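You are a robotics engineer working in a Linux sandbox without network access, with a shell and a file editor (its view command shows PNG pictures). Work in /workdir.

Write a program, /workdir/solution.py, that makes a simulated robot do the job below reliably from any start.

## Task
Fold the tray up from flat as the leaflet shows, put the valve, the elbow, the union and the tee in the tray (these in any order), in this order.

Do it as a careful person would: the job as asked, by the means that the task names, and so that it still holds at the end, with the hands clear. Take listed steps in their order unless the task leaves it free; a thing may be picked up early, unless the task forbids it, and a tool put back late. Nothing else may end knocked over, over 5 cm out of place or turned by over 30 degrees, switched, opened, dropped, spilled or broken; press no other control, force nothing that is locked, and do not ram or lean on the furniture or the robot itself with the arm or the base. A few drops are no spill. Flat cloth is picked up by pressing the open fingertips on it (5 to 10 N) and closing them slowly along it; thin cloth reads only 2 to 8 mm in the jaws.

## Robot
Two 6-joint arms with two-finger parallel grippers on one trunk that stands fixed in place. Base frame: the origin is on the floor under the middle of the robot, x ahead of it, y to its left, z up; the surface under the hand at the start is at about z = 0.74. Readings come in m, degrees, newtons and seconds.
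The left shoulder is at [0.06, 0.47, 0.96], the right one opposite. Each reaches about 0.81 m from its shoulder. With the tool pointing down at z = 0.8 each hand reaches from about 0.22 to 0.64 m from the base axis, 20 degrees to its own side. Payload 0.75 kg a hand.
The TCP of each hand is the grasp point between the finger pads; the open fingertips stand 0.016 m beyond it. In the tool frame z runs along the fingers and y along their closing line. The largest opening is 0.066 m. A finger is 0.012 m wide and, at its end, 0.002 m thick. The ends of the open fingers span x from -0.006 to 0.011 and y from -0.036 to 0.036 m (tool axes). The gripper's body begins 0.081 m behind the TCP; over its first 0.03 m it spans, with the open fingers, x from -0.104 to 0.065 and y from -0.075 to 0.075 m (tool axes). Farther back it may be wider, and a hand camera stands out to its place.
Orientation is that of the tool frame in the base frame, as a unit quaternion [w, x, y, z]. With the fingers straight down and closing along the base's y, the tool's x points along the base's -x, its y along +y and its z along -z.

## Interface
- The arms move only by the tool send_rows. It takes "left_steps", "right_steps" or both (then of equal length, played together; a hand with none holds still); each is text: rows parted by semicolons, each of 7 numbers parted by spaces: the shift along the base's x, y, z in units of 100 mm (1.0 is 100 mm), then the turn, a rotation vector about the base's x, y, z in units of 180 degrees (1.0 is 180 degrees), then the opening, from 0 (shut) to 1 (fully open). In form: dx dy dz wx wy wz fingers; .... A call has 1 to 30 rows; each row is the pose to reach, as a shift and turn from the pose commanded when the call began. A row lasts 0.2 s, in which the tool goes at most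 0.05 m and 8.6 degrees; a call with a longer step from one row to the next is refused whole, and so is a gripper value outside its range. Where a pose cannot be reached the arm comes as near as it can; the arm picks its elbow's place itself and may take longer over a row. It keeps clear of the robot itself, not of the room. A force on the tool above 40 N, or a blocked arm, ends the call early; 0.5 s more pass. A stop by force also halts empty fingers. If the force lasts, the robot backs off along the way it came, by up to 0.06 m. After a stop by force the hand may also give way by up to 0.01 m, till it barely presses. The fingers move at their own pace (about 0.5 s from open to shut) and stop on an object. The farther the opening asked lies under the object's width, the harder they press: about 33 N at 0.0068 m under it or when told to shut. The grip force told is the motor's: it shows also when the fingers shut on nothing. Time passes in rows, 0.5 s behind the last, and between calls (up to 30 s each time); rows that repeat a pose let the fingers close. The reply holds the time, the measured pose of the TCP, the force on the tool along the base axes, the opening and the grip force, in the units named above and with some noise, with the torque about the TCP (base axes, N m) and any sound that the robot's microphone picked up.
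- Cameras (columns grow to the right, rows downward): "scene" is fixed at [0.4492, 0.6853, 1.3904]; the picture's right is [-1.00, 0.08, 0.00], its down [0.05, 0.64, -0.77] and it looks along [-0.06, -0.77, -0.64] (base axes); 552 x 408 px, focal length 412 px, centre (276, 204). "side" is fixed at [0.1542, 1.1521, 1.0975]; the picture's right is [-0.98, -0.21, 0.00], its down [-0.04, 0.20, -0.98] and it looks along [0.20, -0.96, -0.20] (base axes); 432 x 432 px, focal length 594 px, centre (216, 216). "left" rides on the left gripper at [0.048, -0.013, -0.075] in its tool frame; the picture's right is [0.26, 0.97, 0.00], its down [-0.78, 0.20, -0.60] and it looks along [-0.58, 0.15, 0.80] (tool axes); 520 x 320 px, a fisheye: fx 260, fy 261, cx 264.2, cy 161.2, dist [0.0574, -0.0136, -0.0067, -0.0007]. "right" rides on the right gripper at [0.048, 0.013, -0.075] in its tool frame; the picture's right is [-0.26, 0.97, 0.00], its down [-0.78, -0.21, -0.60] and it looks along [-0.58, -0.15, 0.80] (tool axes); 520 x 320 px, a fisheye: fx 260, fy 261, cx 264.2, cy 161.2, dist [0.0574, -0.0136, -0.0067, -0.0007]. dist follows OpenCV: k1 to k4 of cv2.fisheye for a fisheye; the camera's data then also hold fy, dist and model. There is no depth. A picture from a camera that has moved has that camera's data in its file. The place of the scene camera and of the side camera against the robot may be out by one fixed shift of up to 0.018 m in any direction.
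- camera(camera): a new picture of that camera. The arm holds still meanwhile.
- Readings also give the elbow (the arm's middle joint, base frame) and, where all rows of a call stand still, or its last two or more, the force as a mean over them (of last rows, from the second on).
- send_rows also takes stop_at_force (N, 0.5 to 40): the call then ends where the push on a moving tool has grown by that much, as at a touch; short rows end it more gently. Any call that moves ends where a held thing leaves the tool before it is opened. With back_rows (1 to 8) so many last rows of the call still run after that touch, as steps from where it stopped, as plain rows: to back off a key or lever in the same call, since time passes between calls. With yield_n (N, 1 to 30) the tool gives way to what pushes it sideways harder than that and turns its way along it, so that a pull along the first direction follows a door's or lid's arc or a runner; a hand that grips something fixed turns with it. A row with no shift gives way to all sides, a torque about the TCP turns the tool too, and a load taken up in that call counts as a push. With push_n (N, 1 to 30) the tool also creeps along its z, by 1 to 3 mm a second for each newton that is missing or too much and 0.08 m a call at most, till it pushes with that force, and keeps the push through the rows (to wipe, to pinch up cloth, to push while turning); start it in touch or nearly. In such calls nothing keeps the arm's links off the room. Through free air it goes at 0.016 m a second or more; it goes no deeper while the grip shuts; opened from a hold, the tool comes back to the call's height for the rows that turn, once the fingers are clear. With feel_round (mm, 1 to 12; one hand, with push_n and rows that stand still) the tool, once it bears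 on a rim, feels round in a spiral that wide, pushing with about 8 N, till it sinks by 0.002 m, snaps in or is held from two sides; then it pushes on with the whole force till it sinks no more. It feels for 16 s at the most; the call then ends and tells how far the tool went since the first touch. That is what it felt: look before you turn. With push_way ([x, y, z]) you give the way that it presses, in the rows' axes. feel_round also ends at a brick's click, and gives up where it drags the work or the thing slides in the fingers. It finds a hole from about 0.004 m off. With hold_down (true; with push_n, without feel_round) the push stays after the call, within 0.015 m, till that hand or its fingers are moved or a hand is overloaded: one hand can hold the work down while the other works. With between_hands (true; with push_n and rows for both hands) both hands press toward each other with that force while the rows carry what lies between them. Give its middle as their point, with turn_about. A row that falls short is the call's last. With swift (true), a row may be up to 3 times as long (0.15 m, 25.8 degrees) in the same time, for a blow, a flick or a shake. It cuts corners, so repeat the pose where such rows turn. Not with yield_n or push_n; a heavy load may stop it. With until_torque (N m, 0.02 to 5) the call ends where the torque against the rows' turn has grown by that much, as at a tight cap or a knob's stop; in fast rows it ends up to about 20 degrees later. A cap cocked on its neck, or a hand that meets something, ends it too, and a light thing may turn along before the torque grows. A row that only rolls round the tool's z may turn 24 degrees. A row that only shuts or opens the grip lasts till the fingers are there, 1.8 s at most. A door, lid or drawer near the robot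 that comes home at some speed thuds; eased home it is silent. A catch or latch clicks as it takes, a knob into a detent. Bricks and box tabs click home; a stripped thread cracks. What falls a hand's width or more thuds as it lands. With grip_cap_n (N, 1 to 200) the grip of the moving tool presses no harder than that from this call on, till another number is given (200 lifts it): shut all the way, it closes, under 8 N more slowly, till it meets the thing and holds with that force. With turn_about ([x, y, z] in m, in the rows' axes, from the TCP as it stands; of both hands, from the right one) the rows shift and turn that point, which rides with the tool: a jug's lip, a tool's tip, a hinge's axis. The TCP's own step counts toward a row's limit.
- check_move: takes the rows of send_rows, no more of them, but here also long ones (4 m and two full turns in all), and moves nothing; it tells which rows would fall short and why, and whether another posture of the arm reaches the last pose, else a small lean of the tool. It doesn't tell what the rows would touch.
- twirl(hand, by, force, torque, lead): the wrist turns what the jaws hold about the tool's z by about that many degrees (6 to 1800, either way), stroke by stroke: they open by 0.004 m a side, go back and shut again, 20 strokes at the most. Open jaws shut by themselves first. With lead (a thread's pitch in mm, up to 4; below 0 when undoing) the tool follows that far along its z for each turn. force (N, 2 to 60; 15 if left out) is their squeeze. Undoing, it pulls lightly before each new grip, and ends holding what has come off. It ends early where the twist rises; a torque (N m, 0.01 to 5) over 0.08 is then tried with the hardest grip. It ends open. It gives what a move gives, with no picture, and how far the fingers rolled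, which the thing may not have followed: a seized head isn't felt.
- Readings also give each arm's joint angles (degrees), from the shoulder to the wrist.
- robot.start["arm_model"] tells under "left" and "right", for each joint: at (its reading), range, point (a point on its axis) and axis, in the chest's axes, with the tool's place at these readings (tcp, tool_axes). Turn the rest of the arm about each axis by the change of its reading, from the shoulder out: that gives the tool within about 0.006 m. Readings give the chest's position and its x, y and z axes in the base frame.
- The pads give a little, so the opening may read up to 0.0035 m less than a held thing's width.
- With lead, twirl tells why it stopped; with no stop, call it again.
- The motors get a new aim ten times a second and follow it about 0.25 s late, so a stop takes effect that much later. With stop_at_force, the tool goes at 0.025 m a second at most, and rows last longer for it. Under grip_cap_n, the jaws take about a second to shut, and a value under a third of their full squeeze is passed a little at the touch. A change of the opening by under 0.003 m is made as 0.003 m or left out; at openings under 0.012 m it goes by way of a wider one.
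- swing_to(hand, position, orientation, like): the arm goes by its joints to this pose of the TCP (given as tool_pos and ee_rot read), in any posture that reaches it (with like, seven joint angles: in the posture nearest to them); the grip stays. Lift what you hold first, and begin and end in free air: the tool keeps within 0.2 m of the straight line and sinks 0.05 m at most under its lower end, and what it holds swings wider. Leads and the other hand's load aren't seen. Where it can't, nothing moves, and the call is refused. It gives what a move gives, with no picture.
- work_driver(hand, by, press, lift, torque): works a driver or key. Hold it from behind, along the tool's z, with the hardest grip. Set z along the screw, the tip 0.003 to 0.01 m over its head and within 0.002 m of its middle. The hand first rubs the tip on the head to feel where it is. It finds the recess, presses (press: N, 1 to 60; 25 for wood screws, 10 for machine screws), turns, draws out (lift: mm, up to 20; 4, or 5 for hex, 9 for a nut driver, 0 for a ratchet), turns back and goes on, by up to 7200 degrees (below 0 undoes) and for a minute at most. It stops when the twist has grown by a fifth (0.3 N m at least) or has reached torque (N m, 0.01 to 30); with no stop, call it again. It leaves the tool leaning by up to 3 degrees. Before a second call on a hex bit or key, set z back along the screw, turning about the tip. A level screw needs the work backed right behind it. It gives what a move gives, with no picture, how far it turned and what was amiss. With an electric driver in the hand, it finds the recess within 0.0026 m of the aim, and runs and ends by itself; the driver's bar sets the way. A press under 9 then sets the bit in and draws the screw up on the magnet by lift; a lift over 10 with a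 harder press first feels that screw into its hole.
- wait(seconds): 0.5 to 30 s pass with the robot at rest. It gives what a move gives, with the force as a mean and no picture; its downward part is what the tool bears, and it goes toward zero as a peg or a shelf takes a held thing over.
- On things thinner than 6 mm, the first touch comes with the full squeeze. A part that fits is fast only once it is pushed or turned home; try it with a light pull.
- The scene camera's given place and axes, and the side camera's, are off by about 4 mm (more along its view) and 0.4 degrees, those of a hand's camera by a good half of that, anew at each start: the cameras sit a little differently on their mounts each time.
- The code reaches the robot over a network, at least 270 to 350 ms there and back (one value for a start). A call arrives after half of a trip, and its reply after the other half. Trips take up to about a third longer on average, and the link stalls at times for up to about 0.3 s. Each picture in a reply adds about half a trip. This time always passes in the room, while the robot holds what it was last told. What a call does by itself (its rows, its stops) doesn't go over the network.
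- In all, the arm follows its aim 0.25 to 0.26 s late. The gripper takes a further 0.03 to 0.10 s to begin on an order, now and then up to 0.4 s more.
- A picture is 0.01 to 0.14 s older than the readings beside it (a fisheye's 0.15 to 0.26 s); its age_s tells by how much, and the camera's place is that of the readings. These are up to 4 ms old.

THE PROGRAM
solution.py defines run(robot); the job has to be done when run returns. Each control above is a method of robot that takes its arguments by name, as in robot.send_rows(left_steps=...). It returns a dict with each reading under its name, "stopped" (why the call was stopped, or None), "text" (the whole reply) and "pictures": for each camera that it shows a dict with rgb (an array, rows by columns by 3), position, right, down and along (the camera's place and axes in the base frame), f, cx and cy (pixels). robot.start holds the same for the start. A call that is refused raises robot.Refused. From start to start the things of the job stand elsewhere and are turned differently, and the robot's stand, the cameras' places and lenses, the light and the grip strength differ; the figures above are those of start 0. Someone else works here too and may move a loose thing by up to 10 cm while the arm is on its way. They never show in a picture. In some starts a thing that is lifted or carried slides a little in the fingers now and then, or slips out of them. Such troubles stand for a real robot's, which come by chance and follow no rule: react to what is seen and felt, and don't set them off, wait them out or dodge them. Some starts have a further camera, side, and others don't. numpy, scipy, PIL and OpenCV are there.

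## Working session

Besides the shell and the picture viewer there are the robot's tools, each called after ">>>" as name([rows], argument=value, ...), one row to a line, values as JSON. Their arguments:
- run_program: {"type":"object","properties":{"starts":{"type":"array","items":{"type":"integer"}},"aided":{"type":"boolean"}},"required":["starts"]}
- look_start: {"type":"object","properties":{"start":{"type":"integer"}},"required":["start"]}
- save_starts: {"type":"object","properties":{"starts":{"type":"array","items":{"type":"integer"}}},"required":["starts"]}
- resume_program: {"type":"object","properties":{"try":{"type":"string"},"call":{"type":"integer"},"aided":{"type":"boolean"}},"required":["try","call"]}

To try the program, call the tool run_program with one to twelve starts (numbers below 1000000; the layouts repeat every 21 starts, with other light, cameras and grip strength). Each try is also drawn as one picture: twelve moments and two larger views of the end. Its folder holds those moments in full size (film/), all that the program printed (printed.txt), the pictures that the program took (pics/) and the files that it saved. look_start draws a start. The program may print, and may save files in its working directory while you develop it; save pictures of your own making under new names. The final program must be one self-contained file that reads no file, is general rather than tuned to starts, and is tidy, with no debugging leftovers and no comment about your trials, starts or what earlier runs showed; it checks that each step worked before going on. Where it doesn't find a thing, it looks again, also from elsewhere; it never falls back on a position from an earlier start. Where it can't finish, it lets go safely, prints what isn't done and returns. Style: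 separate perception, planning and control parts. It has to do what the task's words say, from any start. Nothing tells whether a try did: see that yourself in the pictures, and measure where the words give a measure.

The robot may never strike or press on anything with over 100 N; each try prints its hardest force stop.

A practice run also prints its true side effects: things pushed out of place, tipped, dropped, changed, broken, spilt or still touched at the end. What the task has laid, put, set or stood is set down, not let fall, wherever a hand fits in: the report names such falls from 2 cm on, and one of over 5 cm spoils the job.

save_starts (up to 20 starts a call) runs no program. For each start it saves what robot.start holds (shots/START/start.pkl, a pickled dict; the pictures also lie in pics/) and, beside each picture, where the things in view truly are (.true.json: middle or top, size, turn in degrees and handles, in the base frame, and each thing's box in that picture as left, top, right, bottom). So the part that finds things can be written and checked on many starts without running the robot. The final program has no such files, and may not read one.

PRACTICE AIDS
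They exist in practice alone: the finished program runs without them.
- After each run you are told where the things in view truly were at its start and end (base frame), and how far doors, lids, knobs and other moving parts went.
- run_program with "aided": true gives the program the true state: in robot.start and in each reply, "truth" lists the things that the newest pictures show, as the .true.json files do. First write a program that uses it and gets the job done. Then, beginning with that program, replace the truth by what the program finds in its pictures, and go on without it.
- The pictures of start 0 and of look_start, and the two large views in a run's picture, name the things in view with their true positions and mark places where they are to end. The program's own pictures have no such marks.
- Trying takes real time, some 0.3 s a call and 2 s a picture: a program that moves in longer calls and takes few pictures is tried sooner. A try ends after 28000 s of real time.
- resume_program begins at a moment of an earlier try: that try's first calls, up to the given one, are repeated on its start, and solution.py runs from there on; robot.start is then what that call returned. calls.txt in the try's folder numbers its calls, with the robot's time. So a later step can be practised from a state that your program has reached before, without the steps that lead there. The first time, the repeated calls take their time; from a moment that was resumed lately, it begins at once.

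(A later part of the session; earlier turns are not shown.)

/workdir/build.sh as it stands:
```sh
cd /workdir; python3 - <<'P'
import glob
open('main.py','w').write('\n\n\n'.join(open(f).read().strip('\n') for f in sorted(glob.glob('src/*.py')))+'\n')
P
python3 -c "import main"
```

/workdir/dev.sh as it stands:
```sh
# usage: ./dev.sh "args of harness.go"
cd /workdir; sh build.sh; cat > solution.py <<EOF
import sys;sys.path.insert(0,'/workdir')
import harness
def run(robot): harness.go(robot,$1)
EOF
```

>>> run_program(starts=[110,112,114,117,118,119])

```text
start 110: the program ran to its end; ended at 1048 s after 399 calls; force stops 0; side effects: none; picture: runs/073_start110/film.png
truly, at the start (base frame, m): tray middle [0.438, 0.025, 0.741], turned -111.0 degrees; valve middle [0.306, 0.411, 0.763], turned -74.0 degrees; tray inside top [0.441, 0.023, 0.743], turned -111.0 degrees; elbow middle [0.582, -0.112, 0.752], turned 0.0 degrees; union middle [0.409, 0.475, 0.761], turned -121.0 degrees; tee middle [0.377, -0.266, 0.752], turned 93.0 degrees; tray right front ear middle [0.296, -0.069, 0.741], turned to 0.0 degrees (shut 90.0, open 0.0); tray right outer wall middle [0.389, -0.104, 0.741], turned to 0.0 degrees (shut 90.0, open 0.0); tray right wall top middle [0.378, -0.134, 0.741], turned to 0.0 degrees (shut 90.0, open 0.0); tray front wall middle [0.343, 0.06, 0.741], turned to 0.0 degrees (shut 90.0, open 0.0); tray left front ear middle [0.393, 0.188, 0.741], turned to 0.0 degrees (shut 90.0, open 0.0); tray right inner wall middle [0.366, -0.164, 0.741], turned to 0.0 degrees (shut 90.0, open 0.0); tray left outer wall middle [0.486, 0.153, 0.741], turned to 0.0 degrees (shut 90.0, open 0.0); tray right back ear middle [0.482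, -0.139, 0.741], turned to 0.0 degrees (shut 90.0, open 0.0); tray left wall top middle [0.498, 0.183, 0.741], turned to 0.0 degrees (shut 90.0, open 0.0); tray left inner wall middle [0.509, 0.213, 0.741], turned to 0.0 degrees (shut 90.0, open 0.0)
truly, at the end (base frame, m): tray middle [0.413, 0.004, 0.741], turned -75.0 degrees; valve middle [0.44, 0.055, 0.766], turned 15.0 degrees; tray inside top [0.417, 0.005, 0.743], turned -75.0 degrees; elbow middle [0.458, -0.031, 0.755], turned 19.0 degrees; union middle [0.371, 0.039, 0.764], turned -111.0 degrees; tee middle [0.399, -0.044, 0.755], turned 14.0 degrees; tray left wall top middle [0.387, 0.106, 0.799], turned to 90.5 degrees (shut 90.0, open 0.0); tray right wall top middle [0.44, -0.098, 0.799], turned to 91.0 degrees (shut 90.0, open 0.0); tray left outer wall middle [0.386, 0.109, 0.771], turned to 89.5 degrees (shut 90.0, open 0.0); tray right outer wall middle [0.441, -0.101, 0.771], turned to 89.5 degrees (shut 90.0, open 0.0); tray left inner wall middle [0.388, 0.102, 0.771], turned to 88.8 degrees (shut 90.0, open 0.0); tray right inner wall middle [0.439, -0.094, 0.771], turned to 88.3 degrees (shut 90.0, open 0.0); tray left back ear middle [0.425, 0.116, 0.77], turned to 89.6 degrees (shut 90.0, open 0.0); tray left front ear middle [0.349, 0.096, 0.77], turned to 89.6 degrees (shut 90.0, open 0.0); tray right back ear middle [0.478, -0.088, 0.77], turned to 89.6 degrees (shut 90.0, open 0.0); tray right front ear middle [0.401, -0.108, 0.77], turned to 89.6 degrees (shut 90.0, open 0.0)
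truly, parts that move: tray right front ear turns from 90 (shut) to 0 (open) degrees: 0 at the start, -69 to 135.4 on the way, 89.6 at the end; tray right outer wall turns from 90 (shut) to 0 (open) degrees: 0 at the start, 0 to 90.4 on the way, 89.5 at the end; tray right wall top turns from 90 (shut) to 0 (open) degrees: 0 at the start, -1 to 99.1 on the way, 91 at the end; tray front wall turns from 90 (shut) to 0 (open) degrees: 0 at the start, 0 to 158.1 on the way, 89.4 at the end; tray left front ear turns from 90 (shut) to 0 (open) degrees: 0 at the start, -69 to 133.8 on the way, 89.6 at the end; tray right inner wall turns from 90 (shut) to 0 (open) degrees: 0 at the start, 0 to 108.8 on the way, 88.3 at the end; tray left outer wall turns from 90 (shut) to 0 (open) degrees: 0 at the start, 0 to 91 on the way, 89.5 at the end; tray right back ear turns from 90 (shut) to 0 (open) degrees: 0 at the start, -71.6 to 131.5 on the way, 89.6 at the end
The tray is folded up and holds all four fittings.

start 112: the program ran to its end; ended at 1123 s after 434 calls; force stops 0; side effects: none; picture: runs/073_start112/film.png
truly, at the start (base frame, m): tray middle [0.373, 0.007, 0.741], turned -58.0 degrees; valve middle [0.307, 0.362, 0.763], turned -48.0 degrees; tray inside top [0.377, 0.009, 0.743], turned -58.0 degrees; elbow middle [0.538, -0.241, 0.752], turned 2.0 degrees; union middle [0.597, 0.125, 0.761], turned -27.0 degrees; tee middle [0.443, -0.309, 0.752], turned -108.0 degrees; tray right front ear middle [0.363, -0.162, 0.741], turned to 0.0 degrees (shut 90.0, open 0.0); tray right wall top middle [0.464, -0.137, 0.741], turned to 0.0 degrees (shut 90.0, open 0.0); tray right inner wall middle [0.482, -0.164, 0.741], turned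 to 0.0 degrees (shut 90.0, open 0.0); tray right outer wall middle [0.447, -0.109, 0.741], turned to 0.0 degrees (shut 90.0, open 0.0); tray left outer wall middle [0.3, 0.123, 0.741], turned to 0.0 degrees (shut 90.0, open 0.0); tray left wall top middle [0.282, 0.15, 0.741], turned to 0.0 degrees (shut 90.0, open 0.0); tray left front ear middle [0.216, 0.069, 0.741], turned to 0.0 degrees (shut 90.0, open 0.0); tray left inner wall middle [0.265, 0.177, 0.741], turned to 0.0 degrees (shut 90.0, open 0.0); tray front wall middle [0.288, -0.047, 0.741], turned to 0.0 degrees (shut 90.0, open 0.0); tray left back ear middle [0.384, 0.176, 0.741], turned to 0.0 degrees (shut 90.0, open 0.0)
truly, at the end (base frame, m): tray middle [0.413, 0.005, 0.741], turned -76.0 degrees; valve middle [0.443, 0.055, 0.766], turned 13.0 degrees; tray inside top [0.417, 0.005, 0.743], turned -76.0 degrees; elbow middle [0.459, -0.028, 0.755], turned 16.0 degrees; union middle [0.376, 0.038, 0.764], turned 80.0 degrees; tee middle [0.394, -0.045, 0.755], turned -164.0 degrees; tray left wall top middle [0.388, 0.107, 0.8], turned to 89.3 degrees (shut 90.0, open 0.0); tray right wall top middle [0.438, -0.098, 0.799], turned to 91.3 degrees (shut 90.0, open 0.0); tray left outer wall middle [0.388, 0.11, 0.771], turned to 89.5 degrees (shut 90.0, open 0.0); tray left inner wall middle [0.389, 0.103, 0.771], turned to 90.0 degrees (shut 90.0, open 0.0); tray right outer wall middle [0.439, -0.101, 0.771], turned to 89.5 degrees (shut 90.0, open 0.0); tray left back ear middle [0.427, 0.116, 0.77], turned to 89.6 degrees (shut 90.0, open 0.0); tray left front ear middle [0.35, 0.097, 0.77], turned to 89.6 degrees (shut 90.0, open 0.0); tray right inner wall middle [0.438, -0.094, 0.771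], turned to 88.0 degrees (shut 90.0, open 0.0); tray right back ear middle [0.477, -0.088, 0.77], turned to 89.6 degrees (shut 90.0, open 0.0); tray right front ear middle [0.4, -0.107, 0.77], turned to 89.6 degrees (shut 90.0, open 0.0)
truly, parts that move: tray right front ear turns from 90 (shut) to 0 (open) degrees: 0 at the start, -67.6 to 142.5 on the way, 89.6 at the end; tray right wall top turns from 90 (shut) to 0 (open) degrees: 0 at the start, -0.7 to 99 on the way, 91.3 at the end; tray right inner wall turns from 90 (shut) to 0 (open) degrees: 0 at the start, 0 to 108.8 on the way, 88 at the end; tray right outer wall turns from 90 (shut) to 0 (open) degrees: 0 at the start, 0 to 90.4 on the way, 89.5 at the end; tray left outer wall turns from 90 (shut) to 0 (open) degrees: 0 at the start, 0 to 91.1 on the way, 89.5 at the end; tray left wall top turns from 90 (shut) to 0 (open) degrees: 0 at the start, 0 to 98.4 on the way, 89.3 at the end; tray left front ear turns from 90 (shut) to 0 (open) degrees: 0 at the start, -67.6 to 128.9 on the way, 89.6 at the end; tray left inner wall turns from 90 (shut) to 0 (open) degrees: 0 at the start, 0 to 109.7 on the way, 90 at the end
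The tray is folded up and holds all four fittings.

start 114: the program ran to its end; ended at 1036 s after 405 calls; force stops 0; side effects: none; picture: runs/073_start114/film.png
truly, at the start (base frame, m): tray middle [0.465, -0.133, 0.741], turned 108.0 degrees; valve middle [0.413, 0.276, 0.763], turned 178.0 degrees; tray inside top [0.461, -0.134, 0.743], turned 108.0 degrees; elbow middle [0.671, -0.312, 0.752], turned -35.0 degrees; union middle [0.508, 0.211, 0.761], turned -128.0 degrees; tee middle [0.622, -0.456, 0.752], turned 107.0 degrees; tray right inner wall middle [0.403, 0.059, 0.741], turned to 0.0 degrees (shut 90.0, open 0.0); tray right wall top middle [0.413, 0.029, 0.741], turned to 0.0 degrees (shut 90.0, open 0.0); tray right outer wall middle [0.423, -0.002, 0.741], turned to 0.0 degrees (shut 90.0, open 0.0); tray right back ear middle [0.328, -0.033, 0.741], turned to 0.0 degrees (shut 90.0, open 0.0); tray right front ear middle [0.517, 0.028, 0.741], turned to 0.0 degrees (shut 90.0, open 0.0); tray back wall middle [0.369, -0.164, 0.741], turned to 0.0 degrees (shut 90.0, open 0.0); long drain pipe middle [0.426, -0.97, 0.753], turned -90.0 degrees; tray front wall middle [0.561, -0.102, 0.741], turned to 0.0 degrees (shut 90.0, open 0.0); medium drain pipe middle [0.416, -1.04, 0.753], turned -90.0 degrees; leaflet middle [0.735, 0.023, 0.873], turned -89.0 degrees
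truly, at the end (base frame, m): tray middle [0.45, 0.005, 0.741], turned 105.0 degrees; valve middle [0.473, 0.055, 0.766], turned -165.0 degrees; tray inside top [0.446, 0.004, 0.743], turned 105.0 degrees; elbow middle [0.495, -0.028, 0.755], turned 17.0 degrees; union middle [0.401, 0.035, 0.764], turned -119.0 degrees; tee middle [0.428, -0.042, 0.755], turned -165.0 degrees; tray right wall top middle [0.422, 0.106, 0.799], turned to 90.5 degrees (shut 90.0, open 0.0); tray left wall top middle [0.477, -0.097, 0.799], turned to 91.0 degrees (shut 90.0, open 0.0); tray right outer wall middle [0.421, 0.109, 0.771], turned to 89.5 degrees (shut 90.0, open 0.0); tray left outer wall middle [0.478, -0.1, 0.771], turned to 89.5 degrees (shut 90.0, open 0.0); tray right inner wall middle [0.423, 0.102, 0.771], turned to 88.8 degrees (shut 90.0, open 0.0); tray left inner wall middle [0.476, -0.093, 0.771], turned to 88.3 degrees (shut 90.0, open 0.0); tray right front ear middle [0.461, 0.116, 0.77], turned to 89.6 degrees (shut 90.0, open 0.0); tray left front ear middle [0.516, -0.087, 0.77], turned to 89.6 degrees (shut 90.0, open 0.0); tray left back ear middle [0.439, -0.107, 0.77], turned to 89.6 degrees (shut 90.0, open 0.0); tray right back ear middle [0.384, 0.096, 0.77], turned to 89.6 degrees (shut 90.0, open 0.0)
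truly, parts that move: tray right inner wall turns from 90 (shut) to 0 (open) degrees: 0 at the start, -1.4 to 109.6 on the way, 88.8 at the end; tray right wall top turns from 90 (shut) to 0 (open) degrees: 0 at the start, 0 to 98.3 on the way, 90.5 at the end; tray right outer wall turns from 90 (shut) to 0 (open) degrees: 0 at the start, 0 to 91.2 on the way, 89.5 at the end; tray right back ear turns from 90 (shut) to 0 (open) degrees: 0 at the start, -68.6 to 133.2 on the way, 89.6 at the end; tray right front ear turns from 90 (shut) to 0 (open) degrees: 0 at the start, -69.3 to 134.5 on the way, 89.6 at the end; tray back wall turns from 90 (shut) to 0 (open) degrees: 0 at the start, 0 to 157.8 on the way, 89.4 at the end; tray front wall turns from 90 (shut) to 0 (open) degrees: 0 at the start, 0 to 158.3 on the way, 89.4 at the end; tray left back ear turns from 90 (shut) to 0 (open) degrees: 0 at the start, -68.6 to 139.8 on the way, 89.6 at the end
The tray is folded up and holds all four fittings.

start 117: the program ran to its end; ended at 991 s after 394 calls; force stops 0; side effects: none; picture: runs/073_start117/film.png
truly, at the start (base frame, m): tray middle [0.451, 0.011, 0.741], turned 113.0 degrees; valve middle [0.437, 0.367, 0.763], turned 60.0 degrees; tray inside top [0.448, 0.01, 0.743], turned 113.0 degrees; elbow middle [0.578, -0.265, 0.752], turned 64.0 degrees; union middle [0.548, 0.408, 0.761], turned 60.0 degrees; tee middle [0.445, -0.263, 0.752], turned 79.0 degrees; tray right inner wall middle [0.373, 0.197, 0.741], turned to 0.0 degrees (shut 90.0, open 0.0); tray right wall top middle [0.385, 0.168, 0.741], turned to 0.0 degrees (shut 90.0, open 0.0); tray right outer wall middle [0.398, 0.138, 0.741], turned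 to 0.0 degrees (shut 90.0, open 0.0); tray right back ear middle [0.306, 0.099, 0.741], turned to 0.0 degrees (shut 90.0, open 0.0); tray right front ear middle [0.489, 0.176, 0.741], turned to 0.0 degrees (shut 90.0, open 0.0); tray back wall middle [0.359, -0.028, 0.741], turned to 0.0 degrees (shut 90.0, open 0.0); tray left back ear middle [0.414, -0.154, 0.741], turned to 0.0 degrees (shut 90.0, open 0.0); tray front wall middle [0.544, 0.051, 0.741], turned to 0.0 degrees (shut 90.0, open 0.0); tray left outer wall middle [0.505, -0.115, 0.741], turned to 0.0 degrees (shut 90.0, open 0.0); tray left wall top middle [0.518, -0.145, 0.741], turned to 0.0 degrees (shut 90.0, open 0.0)
truly, at the end (base frame, m): tray middle [0.435, 0.009, 0.741], turned 111.0 degrees; valve middle [0.45, 0.063, 0.766], turned 21.0 degrees; tray inside top [0.431, 0.007, 0.743], turned 111.0 degrees; elbow middle [0.484, -0.023, 0.755], turned 108.0 degrees; union middle [0.385, 0.038, 0.764], turned 68.0 degrees; tee middle [0.426, -0.043, 0.755], turned 20.0 degrees; tray right wall top middle [0.397, 0.107, 0.799], turned to 90.5 degrees (shut 90.0, open 0.0); tray left wall top middle [0.473, -0.089, 0.8], turned to 90.1 degrees (shut 90.0, open 0.0); tray right outer wall middle [0.396, 0.11, 0.771], turned to 89.5 degrees (shut 90.0, open 0.0); tray left outer wall middle [0.474, -0.093, 0.771], turned to 89.5 degrees (shut 90.0, open 0.0); tray right inner wall middle [0.399, 0.103, 0.771], turned to 88.8 degrees (shut 90.0, open 0.0); tray left inner wall middle [0.472, -0.086, 0.771], turned to 89.2 degrees (shut 90.0, open 0.0); tray right back ear middle [0.36, 0.093, 0.77], turned to 89.6 degrees (shut 90.0, open 0.0); tray right front ear middle [0.434, 0.121, 0.77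], turned to 89.6 degrees (shut 90.0, open 0.0); tray left front ear middle [0.51, -0.075, 0.77], turned to 89.6 degrees (shut 90.0, open 0.0); tray left back ear middle [0.436, -0.104, 0.77], turned to 89.6 degrees (shut 90.0, open 0.0)
truly, parts that move: tray right inner wall turns from 90 (shut) to 0 (open) degrees: 0 at the start, -0.5 to 109.6 on the way, 88.8 at the end; tray right wall top turns from 90 (shut) to 0 (open) degrees: 0 at the start, 0 to 97.7 on the way, 90.5 at the end; tray right outer wall turns from 90 (shut) to 0 (open) degrees: 0 at the start, 0 to 91.4 on the way, 89.5 at the end; tray right back ear turns from 90 (shut) to 0 (open) degrees: 0 at the start, -68.7 to 135.3 on the way, 89.6 at the end; tray right front ear turns from 90 (shut) to 0 (open) degrees: 0 at the start, -70.1 to 129 on the way, 89.6 at the end; tray back wall turns from 90 (shut) to 0 (open) degrees: 0 at the start, 0 to 157.9 on the way, 89.4 at the end; tray left back ear turns from 90 (shut) to 0 (open) degrees: 0 at the start, -68.7 to 130.8 on the way, 89.6 at the end; tray front wall turns from 90 (shut) to 0 (open) degrees: 0 at the start, 0 to 158.4 on the way, 89.4 at the end
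The tray is folded up and holds all four fittings.

start 118: the program ran to its end; ended at 1021 s after 386 calls; force stops 0; side effects: none; picture: runs/073_start118/film.png
truly, at the start (base frame, m): tray middle [0.427, -0.002, 0.741], turned -103.0 degrees; valve middle [0.328, 0.368, 0.763], turned -1.0 degrees; tray inside top [0.431, -0.003, 0.743], turned -103.0 degrees; elbow middle [0.49, -0.365, 0.752], turned 49.0 degrees; union middle [0.354, 0.26, 0.761], turned 19.0 degrees; tee middle [0.604, -0.251, 0.752], turned -9.0 degrees; tray left front ear middle [0.361, 0.153, 0.741], turned to 0.0 degrees (shut 90.0, open 0.0); tray left wall top middle [0.465, 0.163, 0.741], turned to 0.0 degrees (shut 90.0, open 0.0); tray left outer wall middle [0.457, 0.132, 0.741], turned to 0.0 degrees (shut 90.0, open 0.0); tray left inner wall middle [0.472, 0.194, 0.741], turned to 0.0 degrees (shut 90.0, open 0.0); tray front wall middle [0.329, 0.02, 0.741], turned to 0.0 degrees (shut 90.0, open 0.0); tray left back ear middle [0.554, 0.109, 0.741], turned to 0.0 degrees (shut 90.0, open 0.0); tray right front ear middle [0.3, -0.114, 0.741], turned to 0.0 degrees (shut 90.0, open 0.0); tray right outer wall middle [0.397, -0.136, 0.741], turned to 0.0 degrees (shut 90.0, open 0.0); tray right wall top middle [0.39, -0.168, 0.741], turned to 0.0 degrees (shut 90.0, open 0.0); tray right inner wall middle [0.382, -0.199, 0.741], turned to 0.0 degrees (shut 90.0, open 0.0)
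truly, at the end (base frame, m): tray middle [0.421, 0.002, 0.741], turned -73.0 degrees; valve middle [0.442, 0.056, 0.766], turned 18.0 degrees; tray inside top [0.425, 0.003, 0.743], turned -73.0 degrees; elbow middle [0.466, -0.028, 0.755], turned 19.0 degrees; union middle [0.375, 0.035, 0.764], turned 28.0 degrees; tee middle [0.41, -0.043, 0.755], turned 18.0 degrees; tray right wall top middle [0.452, -0.099, 0.799], turned to 91.4 degrees (shut 90.0, open 0.0); tray left wall top middle [0.39, 0.103, 0.799], turned to 90.9 degrees (shut 90.0, open 0.0); tray right outer wall middle [0.453, -0.102, 0.771], turned to 89.5 degrees (shut 90.0, open 0.0); tray left outer wall middle [0.389, 0.106, 0.771], turned to 89.5 degrees (shut 90.0, open 0.0); tray right inner wall middle [0.451, -0.095, 0.771], turned to 87.9 degrees (shut 90.0, open 0.0); tray left inner wall middle [0.391, 0.099, 0.771], turned to 88.4 degrees (shut 90.0, open 0.0); tray right back ear middle [0.49, -0.087, 0.77], turned to 89.6 degrees (shut 90.0, open 0.0); tray right front ear middle [0.414, -0.11, 0.77], turned to 89.6 degrees (shut 90.0, open 0.0); tray left back ear middle [0.428, 0.114, 0.77], turned to 89.6 degrees (shut 90.0, open 0.0); tray left front ear middle [0.352, 0.091, 0.77], turned to 89.6 degrees (shut 90.0, open 0.0)
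truly, parts that move: tray left front ear turns from 90 (shut) to 0 (open) degrees: 0 at the start, -72.2 to 137.7 on the way, 89.6 at the end; tray left wall top turns from 90 (shut) to 0 (open) degrees: 0 at the start, 0 to 97.9 on the way, 90.9 at the end; tray left outer wall turns from 90 (shut) to 0 (open) degrees: 0 at the start, 0 to 91.9 on the way, 89.5 at the end; tray left inner wall turns from 90 (shut) to 0 (open) degrees: 0 at the start, -0.4 to 109.7 on the way, 88.4 at the end; tray front wall turns from 90 (shut) to 0 (open) degrees: 0 at the start, 0 to 159 on the way, 89.4 at the end; tray left back ear turns from 90 (shut) to 0 (open) degrees: 0 at the start, -70.1 to 127.4 on the way, 89.6 at the end; tray right front ear turns from 90 (shut) to 0 (open) degrees: 0 at the start, -72.2 to 132.8 on the way, 89.6 at the end; tray right outer wall turns from 90 (shut) to 0 (open) degrees: 0 at the start, -0.1 to 90.4 on the way, 89.5 at the end
The tray is folded up and holds all four fittings.

start 119: the program ran to its end; ended at 1166 s after 475 calls; force stops 1, the hardest at 54 N; side effects: none; picture: runs/073_start119/film.png
truly, at the start (base frame, m): tray middle [0.513, -0.035, 0.741], turned 95.0 degrees; valve middle [0.275, -0.095, 0.763], turned 62.0 degrees; tray inside top [0.509, -0.035, 0.743], turned 95.0 degrees; elbow middle [0.647, -0.405, 0.752], turned -150.0 degrees; union middle [0.529, 0.269, 0.761], turned 129.0 degrees; tee middle [0.353, -0.315, 0.752], turned -171.0 degrees; tray left back ear middle [0.426, -0.18, 0.741], turned to 0.0 degrees (shut 90.0, open 0.0); tray left wall top middle [0.528, -0.204, 0.741], turned to 0.0 degrees (shut 90.0, open 0.0); tray left inner wall middle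 [0.531, -0.236, 0.741], turned to 0.0 degrees (shut 90.0, open 0.0); tray left outer wall middle [0.525, -0.172, 0.741], turned to 0.0 degrees (shut 90.0, open 0.0); tray back wall middle [0.413, -0.044, 0.741], turned to 0.0 degrees (shut 90.0, open 0.0); tray right back ear middle [0.402, 0.093, 0.741], turned to 0.0 degrees (shut 90.0, open 0.0); tray right outer wall middle [0.501, 0.102, 0.741], turned to 0.0 degrees (shut 90.0, open 0.0); tray left front ear middle [0.624, -0.163, 0.741], turned to 0.0 degrees (shut 90.0, open 0.0); tray right wall top middle [0.498, 0.134, 0.741], turned to 0.0 degrees (shut 90.0, open 0.0); tray right inner wall middle [0.495, 0.166, 0.741], turned to 0.0 degrees (shut 90.0, open 0.0)
truly, at the end (base frame, m): tray middle [0.415, 0.003, 0.741], turned 100.0 degrees; valve middle [0.455, -0.034, 0.766], turned 10.0 degrees; tray inside top [0.411, 0.002, 0.743], turned 100.0 degrees; elbow middle [0.379, -0.045, 0.755], turned -167.0 degrees; union middle [0.442, 0.046, 0.764], turned 144.0 degrees; tee middle [0.374, 0.037, 0.755], turned -170.0 degrees; tray right wall top middle [0.397, 0.106, 0.8], turned to 89.8 degrees (shut 90.0, open 0.0); tray left wall top middle [0.434, -0.101, 0.8], turned to 90.3 degrees (shut 90.0, open 0.0); tray right outer wall middle [0.396, 0.11, 0.771], turned to 89.5 degrees (shut 90.0, open 0.0); tray right inner wall middle [0.397, 0.102, 0.771], turned to 89.5 degrees (shut 90.0, open 0.0); tray left outer wall middle [0.434, -0.104, 0.771], turned to 89.5 degrees (shut 90.0, open 0.0); tray right front ear middle [0.436, 0.113, 0.77], turned to 89.6 degrees (shut 90.0, open 0.0); tray right back ear middle [0.358, 0.099, 0.77], turned to 89.6 degrees (shut 90.0, open 0.0); tray left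 inner wall middle [0.433, -0.097, 0.771], turned to 89.0 degrees (shut 90.0, open 0.0); tray left front ear middle [0.473, -0.094, 0.77], turned to 89.6 degrees (shut 90.0, open 0.0); tray left back ear middle [0.395, -0.108, 0.77], turned to 89.6 degrees (shut 90.0, open 0.0)
truly, parts that move: tray left back ear turns from 90 (shut) to 0 (open) degrees: 0 at the start, -67.1 to 146.4 on the way, 89.6 at the end; tray left wall top turns from 90 (shut) to 0 (open) degrees: 0 at the start, -0.9 to 99 on the way, 90.3 at the end; tray left inner wall turns from 90 (shut) to 0 (open) degrees: 0 at the start, -0.1 to 109.2 on the way, 89 at the end; tray left outer wall turns from 90 (shut) to 0 (open) degrees: 0 at the start, 0 to 90.4 on the way, 89.5 at the end; tray back wall turns from 90 (shut) to 0 (open) degrees: 0 at the start, 0 to 157.5 on the way, 89.4 at the end; tray right back ear turns from 90 (shut) to 0 (open) degrees: 0 at the start, -67.1 to 133 on the way, 89.6 at the end; tray right outer wall turns from 90 (shut) to 0 (open) degrees: 0 at the start, 0 to 90.6 on the way, 89.5 at the end; tray left front ear turns from 90 (shut) to 0 (open) degrees: 0 at the start, -68.9 to 126.6 on the way, 89.6 at the end
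Setback: a move ended early (stopped in row 1 (right hand): the force on the tool passed its limit at 54 N (the readings are from after the stop); the commanded pose is now the measured one).
The tray is folded up and holds all four fittings.
```

```bash
cd /workdir
cmp main.py solution.py && echo same; cp solution.py solution_12of12.py; grep -v "s camera$\|s send_rows$\|s wait$" runs/073_start119/calls.txt | cut -c1-220; ls runs/073_start119/film runs/073_start119/pics | head -40; for r in runs/072* runs/073*; do echo $r $(grep -c swing_to $r/calls.txt) $(grep -ci "thud\|stop" $r/calls.txt); done
```

```text
same
1 0.9 s swing_to
2 2.0 s swing_to
52 85.0 s swing_to
53 86.1 s swing_to
67 107.4 s swing_to
68 108.5 s swing_to
runs/073_start119/film:
00_0s.png
01_34s.png
02_61s.png
03_106s.png
04_170s.png
05_270s.png
06_379s.png
07_501s.png
08_626s.png
09_782s.png
10_971s.png
11_1166s.png

runs/073_start119/pics:
000_left.json
000_left.png
000_right.json
000_right.png
000_scene.json
000_scene.png
000_side.json
000_side.png
005_left.json
005_left.png
006_right.json
006_right.png
007_scene.json
007_scene.png
010_left.json
010_left.png
011_right.json
011_right.png
012_scene.json
012_scene.png
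014_left.json
014_left.png
015_right.json
015_right.png
016_scene.json
runs/072_start108 8 0
runs/072_start109 4 0
runs/072_start111 2 0
runs/072_start113 4 0
runs/072_start115 6 0
runs/072_start116 4 0
runs/073_start110 4 0
runs/073_start112 6 0
runs/073_start114 4 0
runs/073_start117 4 0
runs/073_start118 4 0
runs/073_start119 6 0
```

View /workdir/runs/073_start119/film.png

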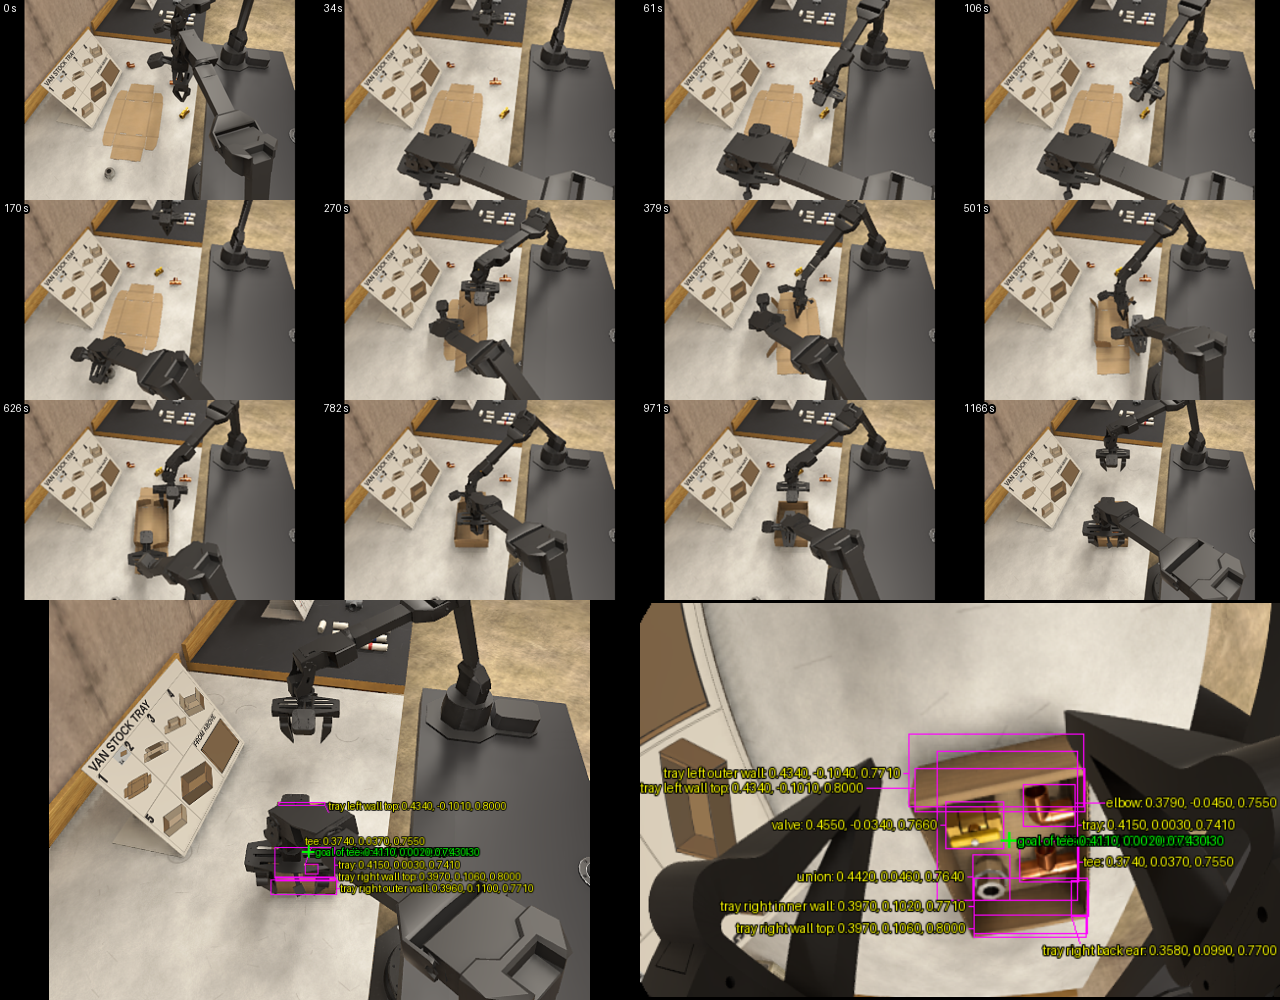

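```bash
cd /workdir && sed -n 20,84p runs/073_start119/calls.txt | tr '\n' ';' ; echo; ls runs/073_start119/pics/*.png | sed -n 12,40p | xargs -n1 basename | tr '\n' ' '; python3 - <<'E'
import cv2,glob,numpy as np
fs=[f for f in sorted(glob.glob('runs/073_start119/pics/*_right.png')) if 25<int(f.split('/')[-1][:3])<90][:9]
ims=[]
for f in fs:
    im=cv2.imread(f);cv2.putText(im,f.split('/')[-1],(5,20),0,0.7,(0,255,255),2);ims.append(im)
while len(ims)%3: ims.append(np.zeros_like(ims[0]))
cv2.imwrite('v/s119.png',np.vstack([np.hstack(ims[i:i+3]) for i in range(0,len(ims),3)]))
E
sh dev.sh "last=1,verbose=True"
```

```text
20 33.5 s camera;21 34.1 s camera;22 34.6 s camera;23 39.1 s send_rows;24 39.4 s camera;25 40.0 s camera;26 40.5 s camera;27 44.9 s send_rows;28 45.2 s camera;29 45.8 s camera;30 46.3 s camera;31 51.1 s send_rows;32 51.4 s camera;33 52.0 s camera;34 52.5 s camera;35 56.5 s send_rows;36 61.0 s send_rows;37 61.4 s camera;38 63.1 s send_rows;39 65.2 s send_rows;40 67.5 s send_rows;41 69.0 s send_rows;42 72.8 s send_rows;43 74.9 s send_rows;44 76.0 s send_rows;45 77.1 s send_rows;46 78.1 s send_rows;47 79.2 s send_rows;48 80.3 s send_rows;49 81.3 s send_rows;50 82.4 s send_rows;51 84.0 s send_rows;52 85.0 s swing_to;53 86.1 s swing_to;54 90.2 s send_rows;55 92.3 s send_rows;56 93.4 s send_rows;57 94.4 s send_rows;58 95.5 s send_rows;59 96.5 s send_rows;60 97.6 s send_rows;61 98.6 s send_rows;62 99.7 s send_rows;63 100.8 s send_rows;64 101.8 s send_rows;65 103.9 s send_rows;66 106.3 s send_rows;67 107.4 s swing_to;68 108.5 s swing_to;69 109.8 s send_rows;70 111.9 s send_rows;71 113.2 s send_rows;72 116.5 s send_rows;73 116.9 s camera;74 117.4 s camera;75 121.8 s send_rows;76 125.3 s send_rows;77 125.6 s camera;78 128.3 s send_rows;79 130.3 s send_rows;80 130.7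 s camera;81 132.5 s send_rows;82 133.6 s send_rows;83 135.7 s send_rows;84 138.0 s send_rows;
015_right.png 016_scene.png 019_left.png 020_right.png 021_scene.png 023_left.png 025_right.png 026_scene.png 028_left.png 029_right.png 031_scene.png 033_left.png 034_right.png 036_scene.png 038_left.png 040_right.png 041_scene.png 045_right.png 090_left.png 091_right.png 095_right.png 099_right.png 123_left.png 147_right.png 173_left.png 174_right.png 187_left.png 188_right.png 202_left.png 
```

View /workdir/v/s119.png

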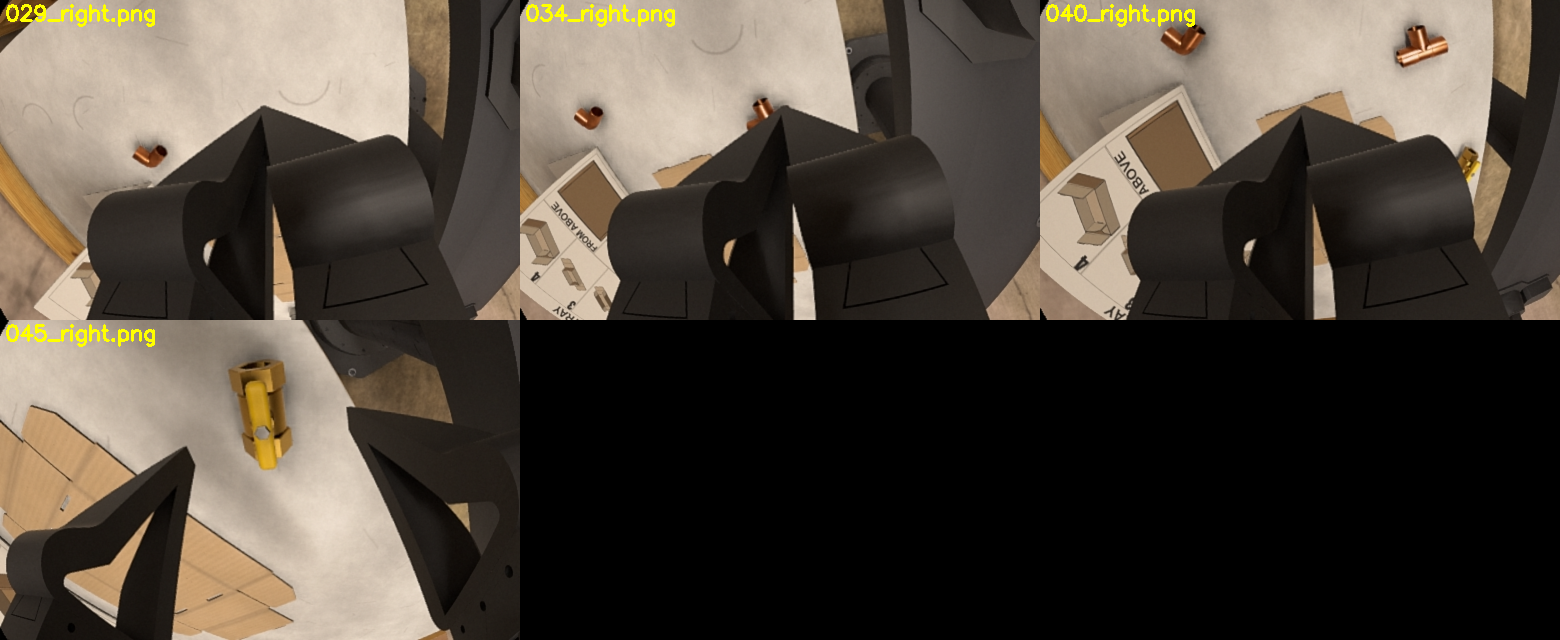

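>>> run_program(starts=[119], aided=true)

```text
start 119: the program ran to its end; ended at 156 s after 92 calls; force stops 0; side effects: none; picture: runs/074_start119/film.png
truly, at the start (base frame, m): tray middle [0.513, -0.035, 0.741], turned 95.0 degrees; valve middle [0.275, -0.095, 0.763], turned 62.0 degrees; tray inside top [0.509, -0.035, 0.743], turned 95.0 degrees; elbow middle [0.647, -0.405, 0.752], turned -150.0 degrees; union middle [0.529, 0.269, 0.761], turned 129.0 degrees; tee middle [0.353, -0.315, 0.752], turned -171.0 degrees; tray left back ear middle [0.426, -0.18, 0.741], turned to 0.0 degrees (shut 90.0, open 0.0); tray left wall top middle [0.528, -0.204, 0.741], turned to 0.0 degrees (shut 90.0, open 0.0); tray left inner wall middle [0.531, -0.236, 0.741], turned to 0.0 degrees (shut 90.0, open 0.0); tray left outer wall middle [0.525, -0.172, 0.741], turned to 0.0 degrees (shut 90.0, open 0.0); tray back wall middle [0.413, -0.044, 0.741], turned to 0.0 degrees (shut 90.0, open 0.0); tray right back ear middle [0.402, 0.093, 0.741], turned to 0.0 degrees (shut 90.0, open 0.0); tray right outer wall middle [0.501, 0.102, 0.741], turned to 0.0 degrees (shut 90.0, open 0.0); tray left front ear middle [0.624, -0.163, 0.741], turned to 0.0 degrees (shut 90.0, open 0.0); tray right wall top middle [0.498, 0.134, 0.741], turned to 0.0 degrees (shut 90.0, open 0.0); tray right inner wall middle [0.495, 0.166, 0.741], turned to 0.0 degrees (shut 90.0, open 0.0)
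truly, at the end (base frame, m): tray middle [0.513, -0.035, 0.741], turned 95.0 degrees; valve middle [0.279, -0.409, 0.763], turned 63.0 degrees; tray inside top [0.509, -0.035, 0.743], turned 95.0 degrees; elbow middle [0.647, -0.405, 0.752], turned -150.0 degrees; union middle [0.471, 0.369, 0.761], turned 134.0 degrees; tee middle [0.422, -0.368, 0.752], turned -169.0 degrees; tray left inner wall middle [0.531, -0.236, 0.741], turned to 0.0 degrees (shut 90.0, open 0.0); tray left back ear middle [0.426, -0.18, 0.741], turned to 0.0 degrees (shut 90.0, open 0.0); tray left wall top middle [0.528, -0.204, 0.741], turned to 0.0 degrees (shut 90.0, open 0.0); tray left outer wall middle [0.525, -0.172, 0.741], turned to 0.0 degrees (shut 90.0, open 0.0); tray left front ear middle [0.624, -0.163, 0.741], turned to 0.0 degrees (shut 90.0, open 0.0); tray back wall middle [0.413, -0.044, 0.741], turned to 0.0 degrees (shut 90.0, open 0.0); tray right inner wall middle [0.495, 0.166, 0.741], turned to 0.0 degrees (shut 90.0, open 0.0); tray right wall top middle [0.498, 0.134, 0.741], turned to 0.0 degrees (shut 90.0, open 0.0); tray right back ear middle [0.402, 0.093, 0.741], turned to 0.0 degrees (shut 90.0, open 0.0); tray right outer wall middle [0.501, 0.102, 0.741], turned to 0.0 degrees (shut 90.0, open 0.0)
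truly, parts that move: tray left back ear turns from 90 (shut) to 0 (open) degrees: 0 at the start, 0 to 0 on the way, 0 at the end; tray left wall top turns from 90 (shut) to 0 (open) degrees: 0 at the start, 0 to 0 on the way, 0 at the end; tray left inner wall turns from 90 (shut) to 0 (open) degrees: 0 at the start, 0 to 0 on the way, 0 at the end; tray left outer wall turns from 90 (shut) to 0 (open) degrees: 0 at the start, 0 to 0 on the way, 0 at the end; tray back wall turns from 90 (shut) to 0 (open) degrees: 0 at the start, 0 to 0 on the way, 0 at the end; tray right back ear turns from 90 (shut) to 0 (open) degrees: 0 at the start, 0 to 0 on the way, 0 at the end; tray right outer wall turns from 90 (shut) to 0 (open) degrees: 0 at the start, 0 to 0 on the way, 0 at the end; tray left front ear turns from 90 (shut) to 0 (open) degrees: 0 at the start, 0 to 0 on the way, 0 at the end
```

```bash
cd /workdir && cp main.py solution.py && cmp solution.py solution_12of12.py && echo restored; grep -n "" runs/074_start119/log.txt | sed -e 's/(51[0-9] -3[0-9].*R [-0-9? ]*//' | cut -c1-150 | sed -n 8,60p
```

```text
restored
8:[15] l e=[ 0  0 -1]/0.3 d2 r e=[ 0  0 -2]/0.4 d2 lo=66 ro=66
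9:[18] FIND union 0.91 (530 268) err 1/0; elbow 0.73 (650 -406) err 3/0; valve 0.38 (278 -100) err 6/7; tee 0.29 (354 -316) err 1/0;
10:[19] l e=[ 1 -2  1]/0.2 d2 r e=[-1  0  2]/0.4 d2 lo=0 ro=0
11:[22] FIND union 0.91 (530 268) err 1/0; elbow 0.76 (650 -406) err 3/0; valve 0.38 (278 -100) err 6/7; tee 0.35 (354 -316) err 1/0;
12:[23] l e=[1 0 0]/0.1 d2 r e=[ 1  0 -1]/0.4 d2 lo=0 ro=0
13:[26] FIND union 0.91 (530 268) err 1/0; elbow 0.76 (650 -406) err 3/0; valve 0.38 (278 -100) err 6/7; tee 0.35 (354 -316) err 1/0;
14:[27] l e=[2 0 1]/0.4 d2 r e=[-1 -1  2]/0.5 d2 lo=0 ro=0
15:[30] FIND union 0.91 (530 268) err 1/0; elbow 0.76 (650 -406) err 3/0; valve 0.38 (278 -100) err 6/7; tee 0.35 (354 -316) err 1/0;
16:[31] l e=[1 1 0]/0.5 d2 r e=[-2 -1 -1]/0.4 d2 lo=0 ro=0
17:[34] FIND union 0.91 (530 268) err 1/0; elbow 0.81 (652 -406) err 5/0; valve 0.38 (278 -100) err 6/7; tee 0.35 (354 -316) err 1/0;
18:table edge 0.2240000000000001
19:== step 1 at call 34 t=49.8
20:[35] l e=[0 0 1]/0.1 d2 lo=0
21:[36] r e=[-1  1 -1]/0.2 d2 ro=66
22:[37] FIND valve 0.84 (284 -96) err 9/1;
23:[38] r e=[-1  0 -2]/0.5 d2 ro=66
24:[39] r e=[-2  0 -1]/0.1 d2 ro=66
25:[40] r e=[-3 -1 -3]/0.5 d2 ro=28
26:[41] r e=[-4 -1 -4]/0.9 d2 ro=28
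27:[42] r e=[1 0 2]/0.4 d2 ro=28
28:[43] r e=[ 0 -2 -2]/0.6 d2 ro=28
29:[44] r e=[ 0 -2 -2]/0.6 d2 ro=28
30:[45] r e=[-1 -3 -2]/0.7 d2 ro=28
31:[46] r e=[-1 -2 -2]/0.7 d2 ro=28
32:[47] r e=[ 0 -3 -2]/0.6 d2 ro=28
33:[48] r e=[-1 -3 -2]/0.6 d2 ro=28
34:[49] r e=[-1 -3 -3]/0.6 d2 ro=28
35:[50] r e=[-1 -4  0]/0.6 d2 ro=28
36:[51] r e=[-1 -4  1]/0.6 d2 ro=28
37:[52] r e=[-1 -4  1]/0.8 d2 ro=40
38:[53] r e=[0 0 1]/0.7 d2 ro=40
39:[54] r e=[-1 -1 -2]/0.3 d2 ro=0
40:[55] l e=[ 1  0 -1]/0.3 d2 lo=66
41:[56] FIND union 0.87 (530 268) err 1/0;
42:[57] l e=[ 1  0 -1]/0.3 d2 lo=66
43:[58] l e=[ 1 -1 -1]/0.2 d2 lo=66
44:[59] l e=[ 1 -2 -2]/0.4 d2 lo=41
45:[60] l e=[ 1 -2 -5]/0.9 d2 lo=41
46:[61] l e=[ 2 -2 -4]/0.4 d2 lo=41
47:[62] l e=[ 1 -1 -1]/0.2 d2 lo=41
48:[63] l e=[ 0 -1  0]/0.4 d2 lo=41
49:[64] l e=[ 0 -1 -1]/0.5 d2 lo=41
50:[65] l e=[ 0 -1  0]/0.4 d2 lo=41
51:[66] l e=[0 0 0]/0.4 d2 lo=41
52:[67] l e=[-1  0  0]/0.5 d2 lo=41
53:[68] l e=[0 0 0]/0.5 d2 lo=41
54:[69] l e=[-1  0 -1]/0.5 d2 lo=41
55:[70] l e=[-1  0  3]/0.5 d2 lo=41
56:[71] l e=[ 0 -1  1]/0.5 d2 lo=41
57:[72] l e=[-1 -1  2]/0.7 d2 lo=53
58:[73] l e=[-1  1  3]/0.7 d2 lo=53
59:[74] l e=[0 0 4]/0.5 d2 lo=0
60:[75] r e=[-2 -1 -1]/0.1 d2 ro=66
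```

```bash
cd /workdir && cat > solution.py <<'E'
def run(robot):
    def show(r): print(r['right_tool_pos'], r['right_wrist_force'], r['right_opening'], r.get('stopped'))
    show(robot.start)
    for _ in range(8):
        r = robot.send_rows(right_steps="0 0 -0.05 0 0 0 0")
        show(r)
        if r['stopped']: break
E
```

```text
(no output)
```

>>> resume_program(try="073_start119", call=43)

```text
start 119: the program ran to its end; ended at 84 s after 8 calls; force stops 1, the hardest at 56 N; side effects: van valve is still touched; picture: runs/075_start119/film.png
truly, at the start (base frame, m): tray middle [0.513, -0.035, 0.741], turned 95.0 degrees; valve middle [0.275, -0.095, 0.763], turned 62.0 degrees; tray inside top [0.509, -0.035, 0.743], turned 95.0 degrees; elbow middle [0.647, -0.405, 0.752], turned -150.0 degrees; union middle [0.529, 0.269, 0.761], turned 129.0 degrees; tee middle [0.353, -0.315, 0.752], turned -171.0 degrees; tray left back ear middle [0.426, -0.18, 0.741], turned to 0.0 degrees (shut 90.0, open 0.0); tray left wall top middle [0.528, -0.204, 0.741], turned to 0.0 degrees (shut 90.0, open 0.0); tray left inner wall middle [0.531, -0.236, 0.741], turned to 0.0 degrees (shut 90.0, open 0.0); tray left outer wall middle [0.525, -0.172, 0.741], turned to 0.0 degrees (shut 90.0, open 0.0); tray back wall middle [0.413, -0.044, 0.741], turned to 0.0 degrees (shut 90.0, open 0.0); tray right back ear middle [0.402, 0.093, 0.741], turned to 0.0 degrees (shut 90.0, open 0.0); tray right outer wall middle [0.501, 0.102, 0.741], turned to 0.0 degrees (shut 90.0, open 0.0); tray left front ear middle [0.624, -0.163, 0.741], turned to 0.0 degrees (shut 90.0, open 0.0); tray right wall top middle [0.498, 0.134, 0.741], turned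 to 0.0 degrees (shut 90.0, open 0.0); tray right inner wall middle [0.495, 0.166, 0.741], turned to 0.0 degrees (shut 90.0, open 0.0)
truly, at the end (base frame, m): tray middle [0.513, -0.035, 0.741], turned 95.0 degrees; valve middle [0.281, -0.408, 0.763], turned 63.0 degrees; tray inside top [0.509, -0.035, 0.743], turned 95.0 degrees; elbow middle [0.647, -0.405, 0.752], turned -150.0 degrees; union middle [0.529, 0.269, 0.761], turned 129.0 degrees; tee middle [0.353, -0.315, 0.752], turned -171.0 degrees; tray left back ear middle [0.426, -0.18, 0.741], turned to 0.0 degrees (shut 90.0, open 0.0); tray left inner wall middle [0.531, -0.236, 0.741], turned to 0.0 degrees (shut 90.0, open 0.0); tray left wall top middle [0.528, -0.204, 0.741], turned to 0.0 degrees (shut 90.0, open 0.0); tray left outer wall middle [0.525, -0.172, 0.741], turned to 0.0 degrees (shut 90.0, open 0.0); tray right inner wall middle [0.495, 0.166, 0.741], turned to 0.0 degrees (shut 90.0, open 0.0); tray right wall top middle [0.498, 0.134, 0.741], turned to 0.0 degrees (shut 90.0, open 0.0); tray back wall middle [0.413, -0.044, 0.741], turned to 0.0 degrees (shut 90.0, open 0.0); tray right back ear middle [0.402, 0.093, 0.741], turned to 0.0 degrees (shut 90.0, open 0.0); tray right outer wall middle [0.501, 0.102, 0.741], turned to 0.0 degrees (shut 90.0, open 0.0); tray right front ear middle [0.6, 0.111, 0.741], turned to 0.0 degrees (shut 90.0, open 0.0)
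truly, parts that move: tray left back ear turns from 90 (shut) to 0 (open) degrees: 0 at the start, 0 to 0 on the way, 0 at the end; tray left wall top turns from 90 (shut) to 0 (open) degrees: 0 at the start, 0 to 0 on the way, 0 at the end; tray left inner wall turns from 90 (shut) to 0 (open) degrees: 0 at the start, 0 to 0 on the way, 0 at the end; tray left outer wall turns from 90 (shut) to 0 (open) degrees: 0 at the start, 0 to 0 on the way, 0 at the end; tray back wall turns from 90 (shut) to 0 (open) degrees: 0 at the start, 0 to 0 on the way, 0 at the end; tray right back ear turns from 90 (shut) to 0 (open) degrees: 0 at the start, 0 to 0 on the way, 0 at the end; tray right outer wall turns from 90 (shut) to 0 (open) degrees: 0 at the start, 0 to 0 on the way, 0 at the end; tray left front ear turns from 90 (shut) to 0 (open) degrees: 0 at the start, 0 to 0 on the way, 0 at the end
[0.2805, -0.4113, 0.7908] [-0.3, 0.3, -0.2] 0.0285 None
[0.2799, -0.4116, 0.7854] [-0.3, 1.0, -1.0] 0.0285 None
[0.2802, -0.4116, 0.7802] [-0.3, 0.7, -0.6] 0.0285 None
[0.2806, -0.4116, 0.7754] [0.6, 1.7, -0.4] 0.0285 None
[0.2807, -0.4115, 0.7703] [0.6, 0.7, -0.5] 0.0285 None
[0.2804, -0.4117, 0.7652] [1.3, 0.3, 0.2] 0.0285 None
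[0.28, -0.4119, 0.7601] [0.6, 0.8, -0.7] 0.0285 None
[0.2805, -0.4122, 0.7577] [-2.4, -0.2, 20.8] 0.0285 None
[0.28, -0.4117, 0.7563] [-0.9, 3.0, 4.1] 0.0279 stopped in row 1 (right hand): the force on the tool passed its limit at 56 N (the readings are from after the stop); the commanded pose is now the measured one
```

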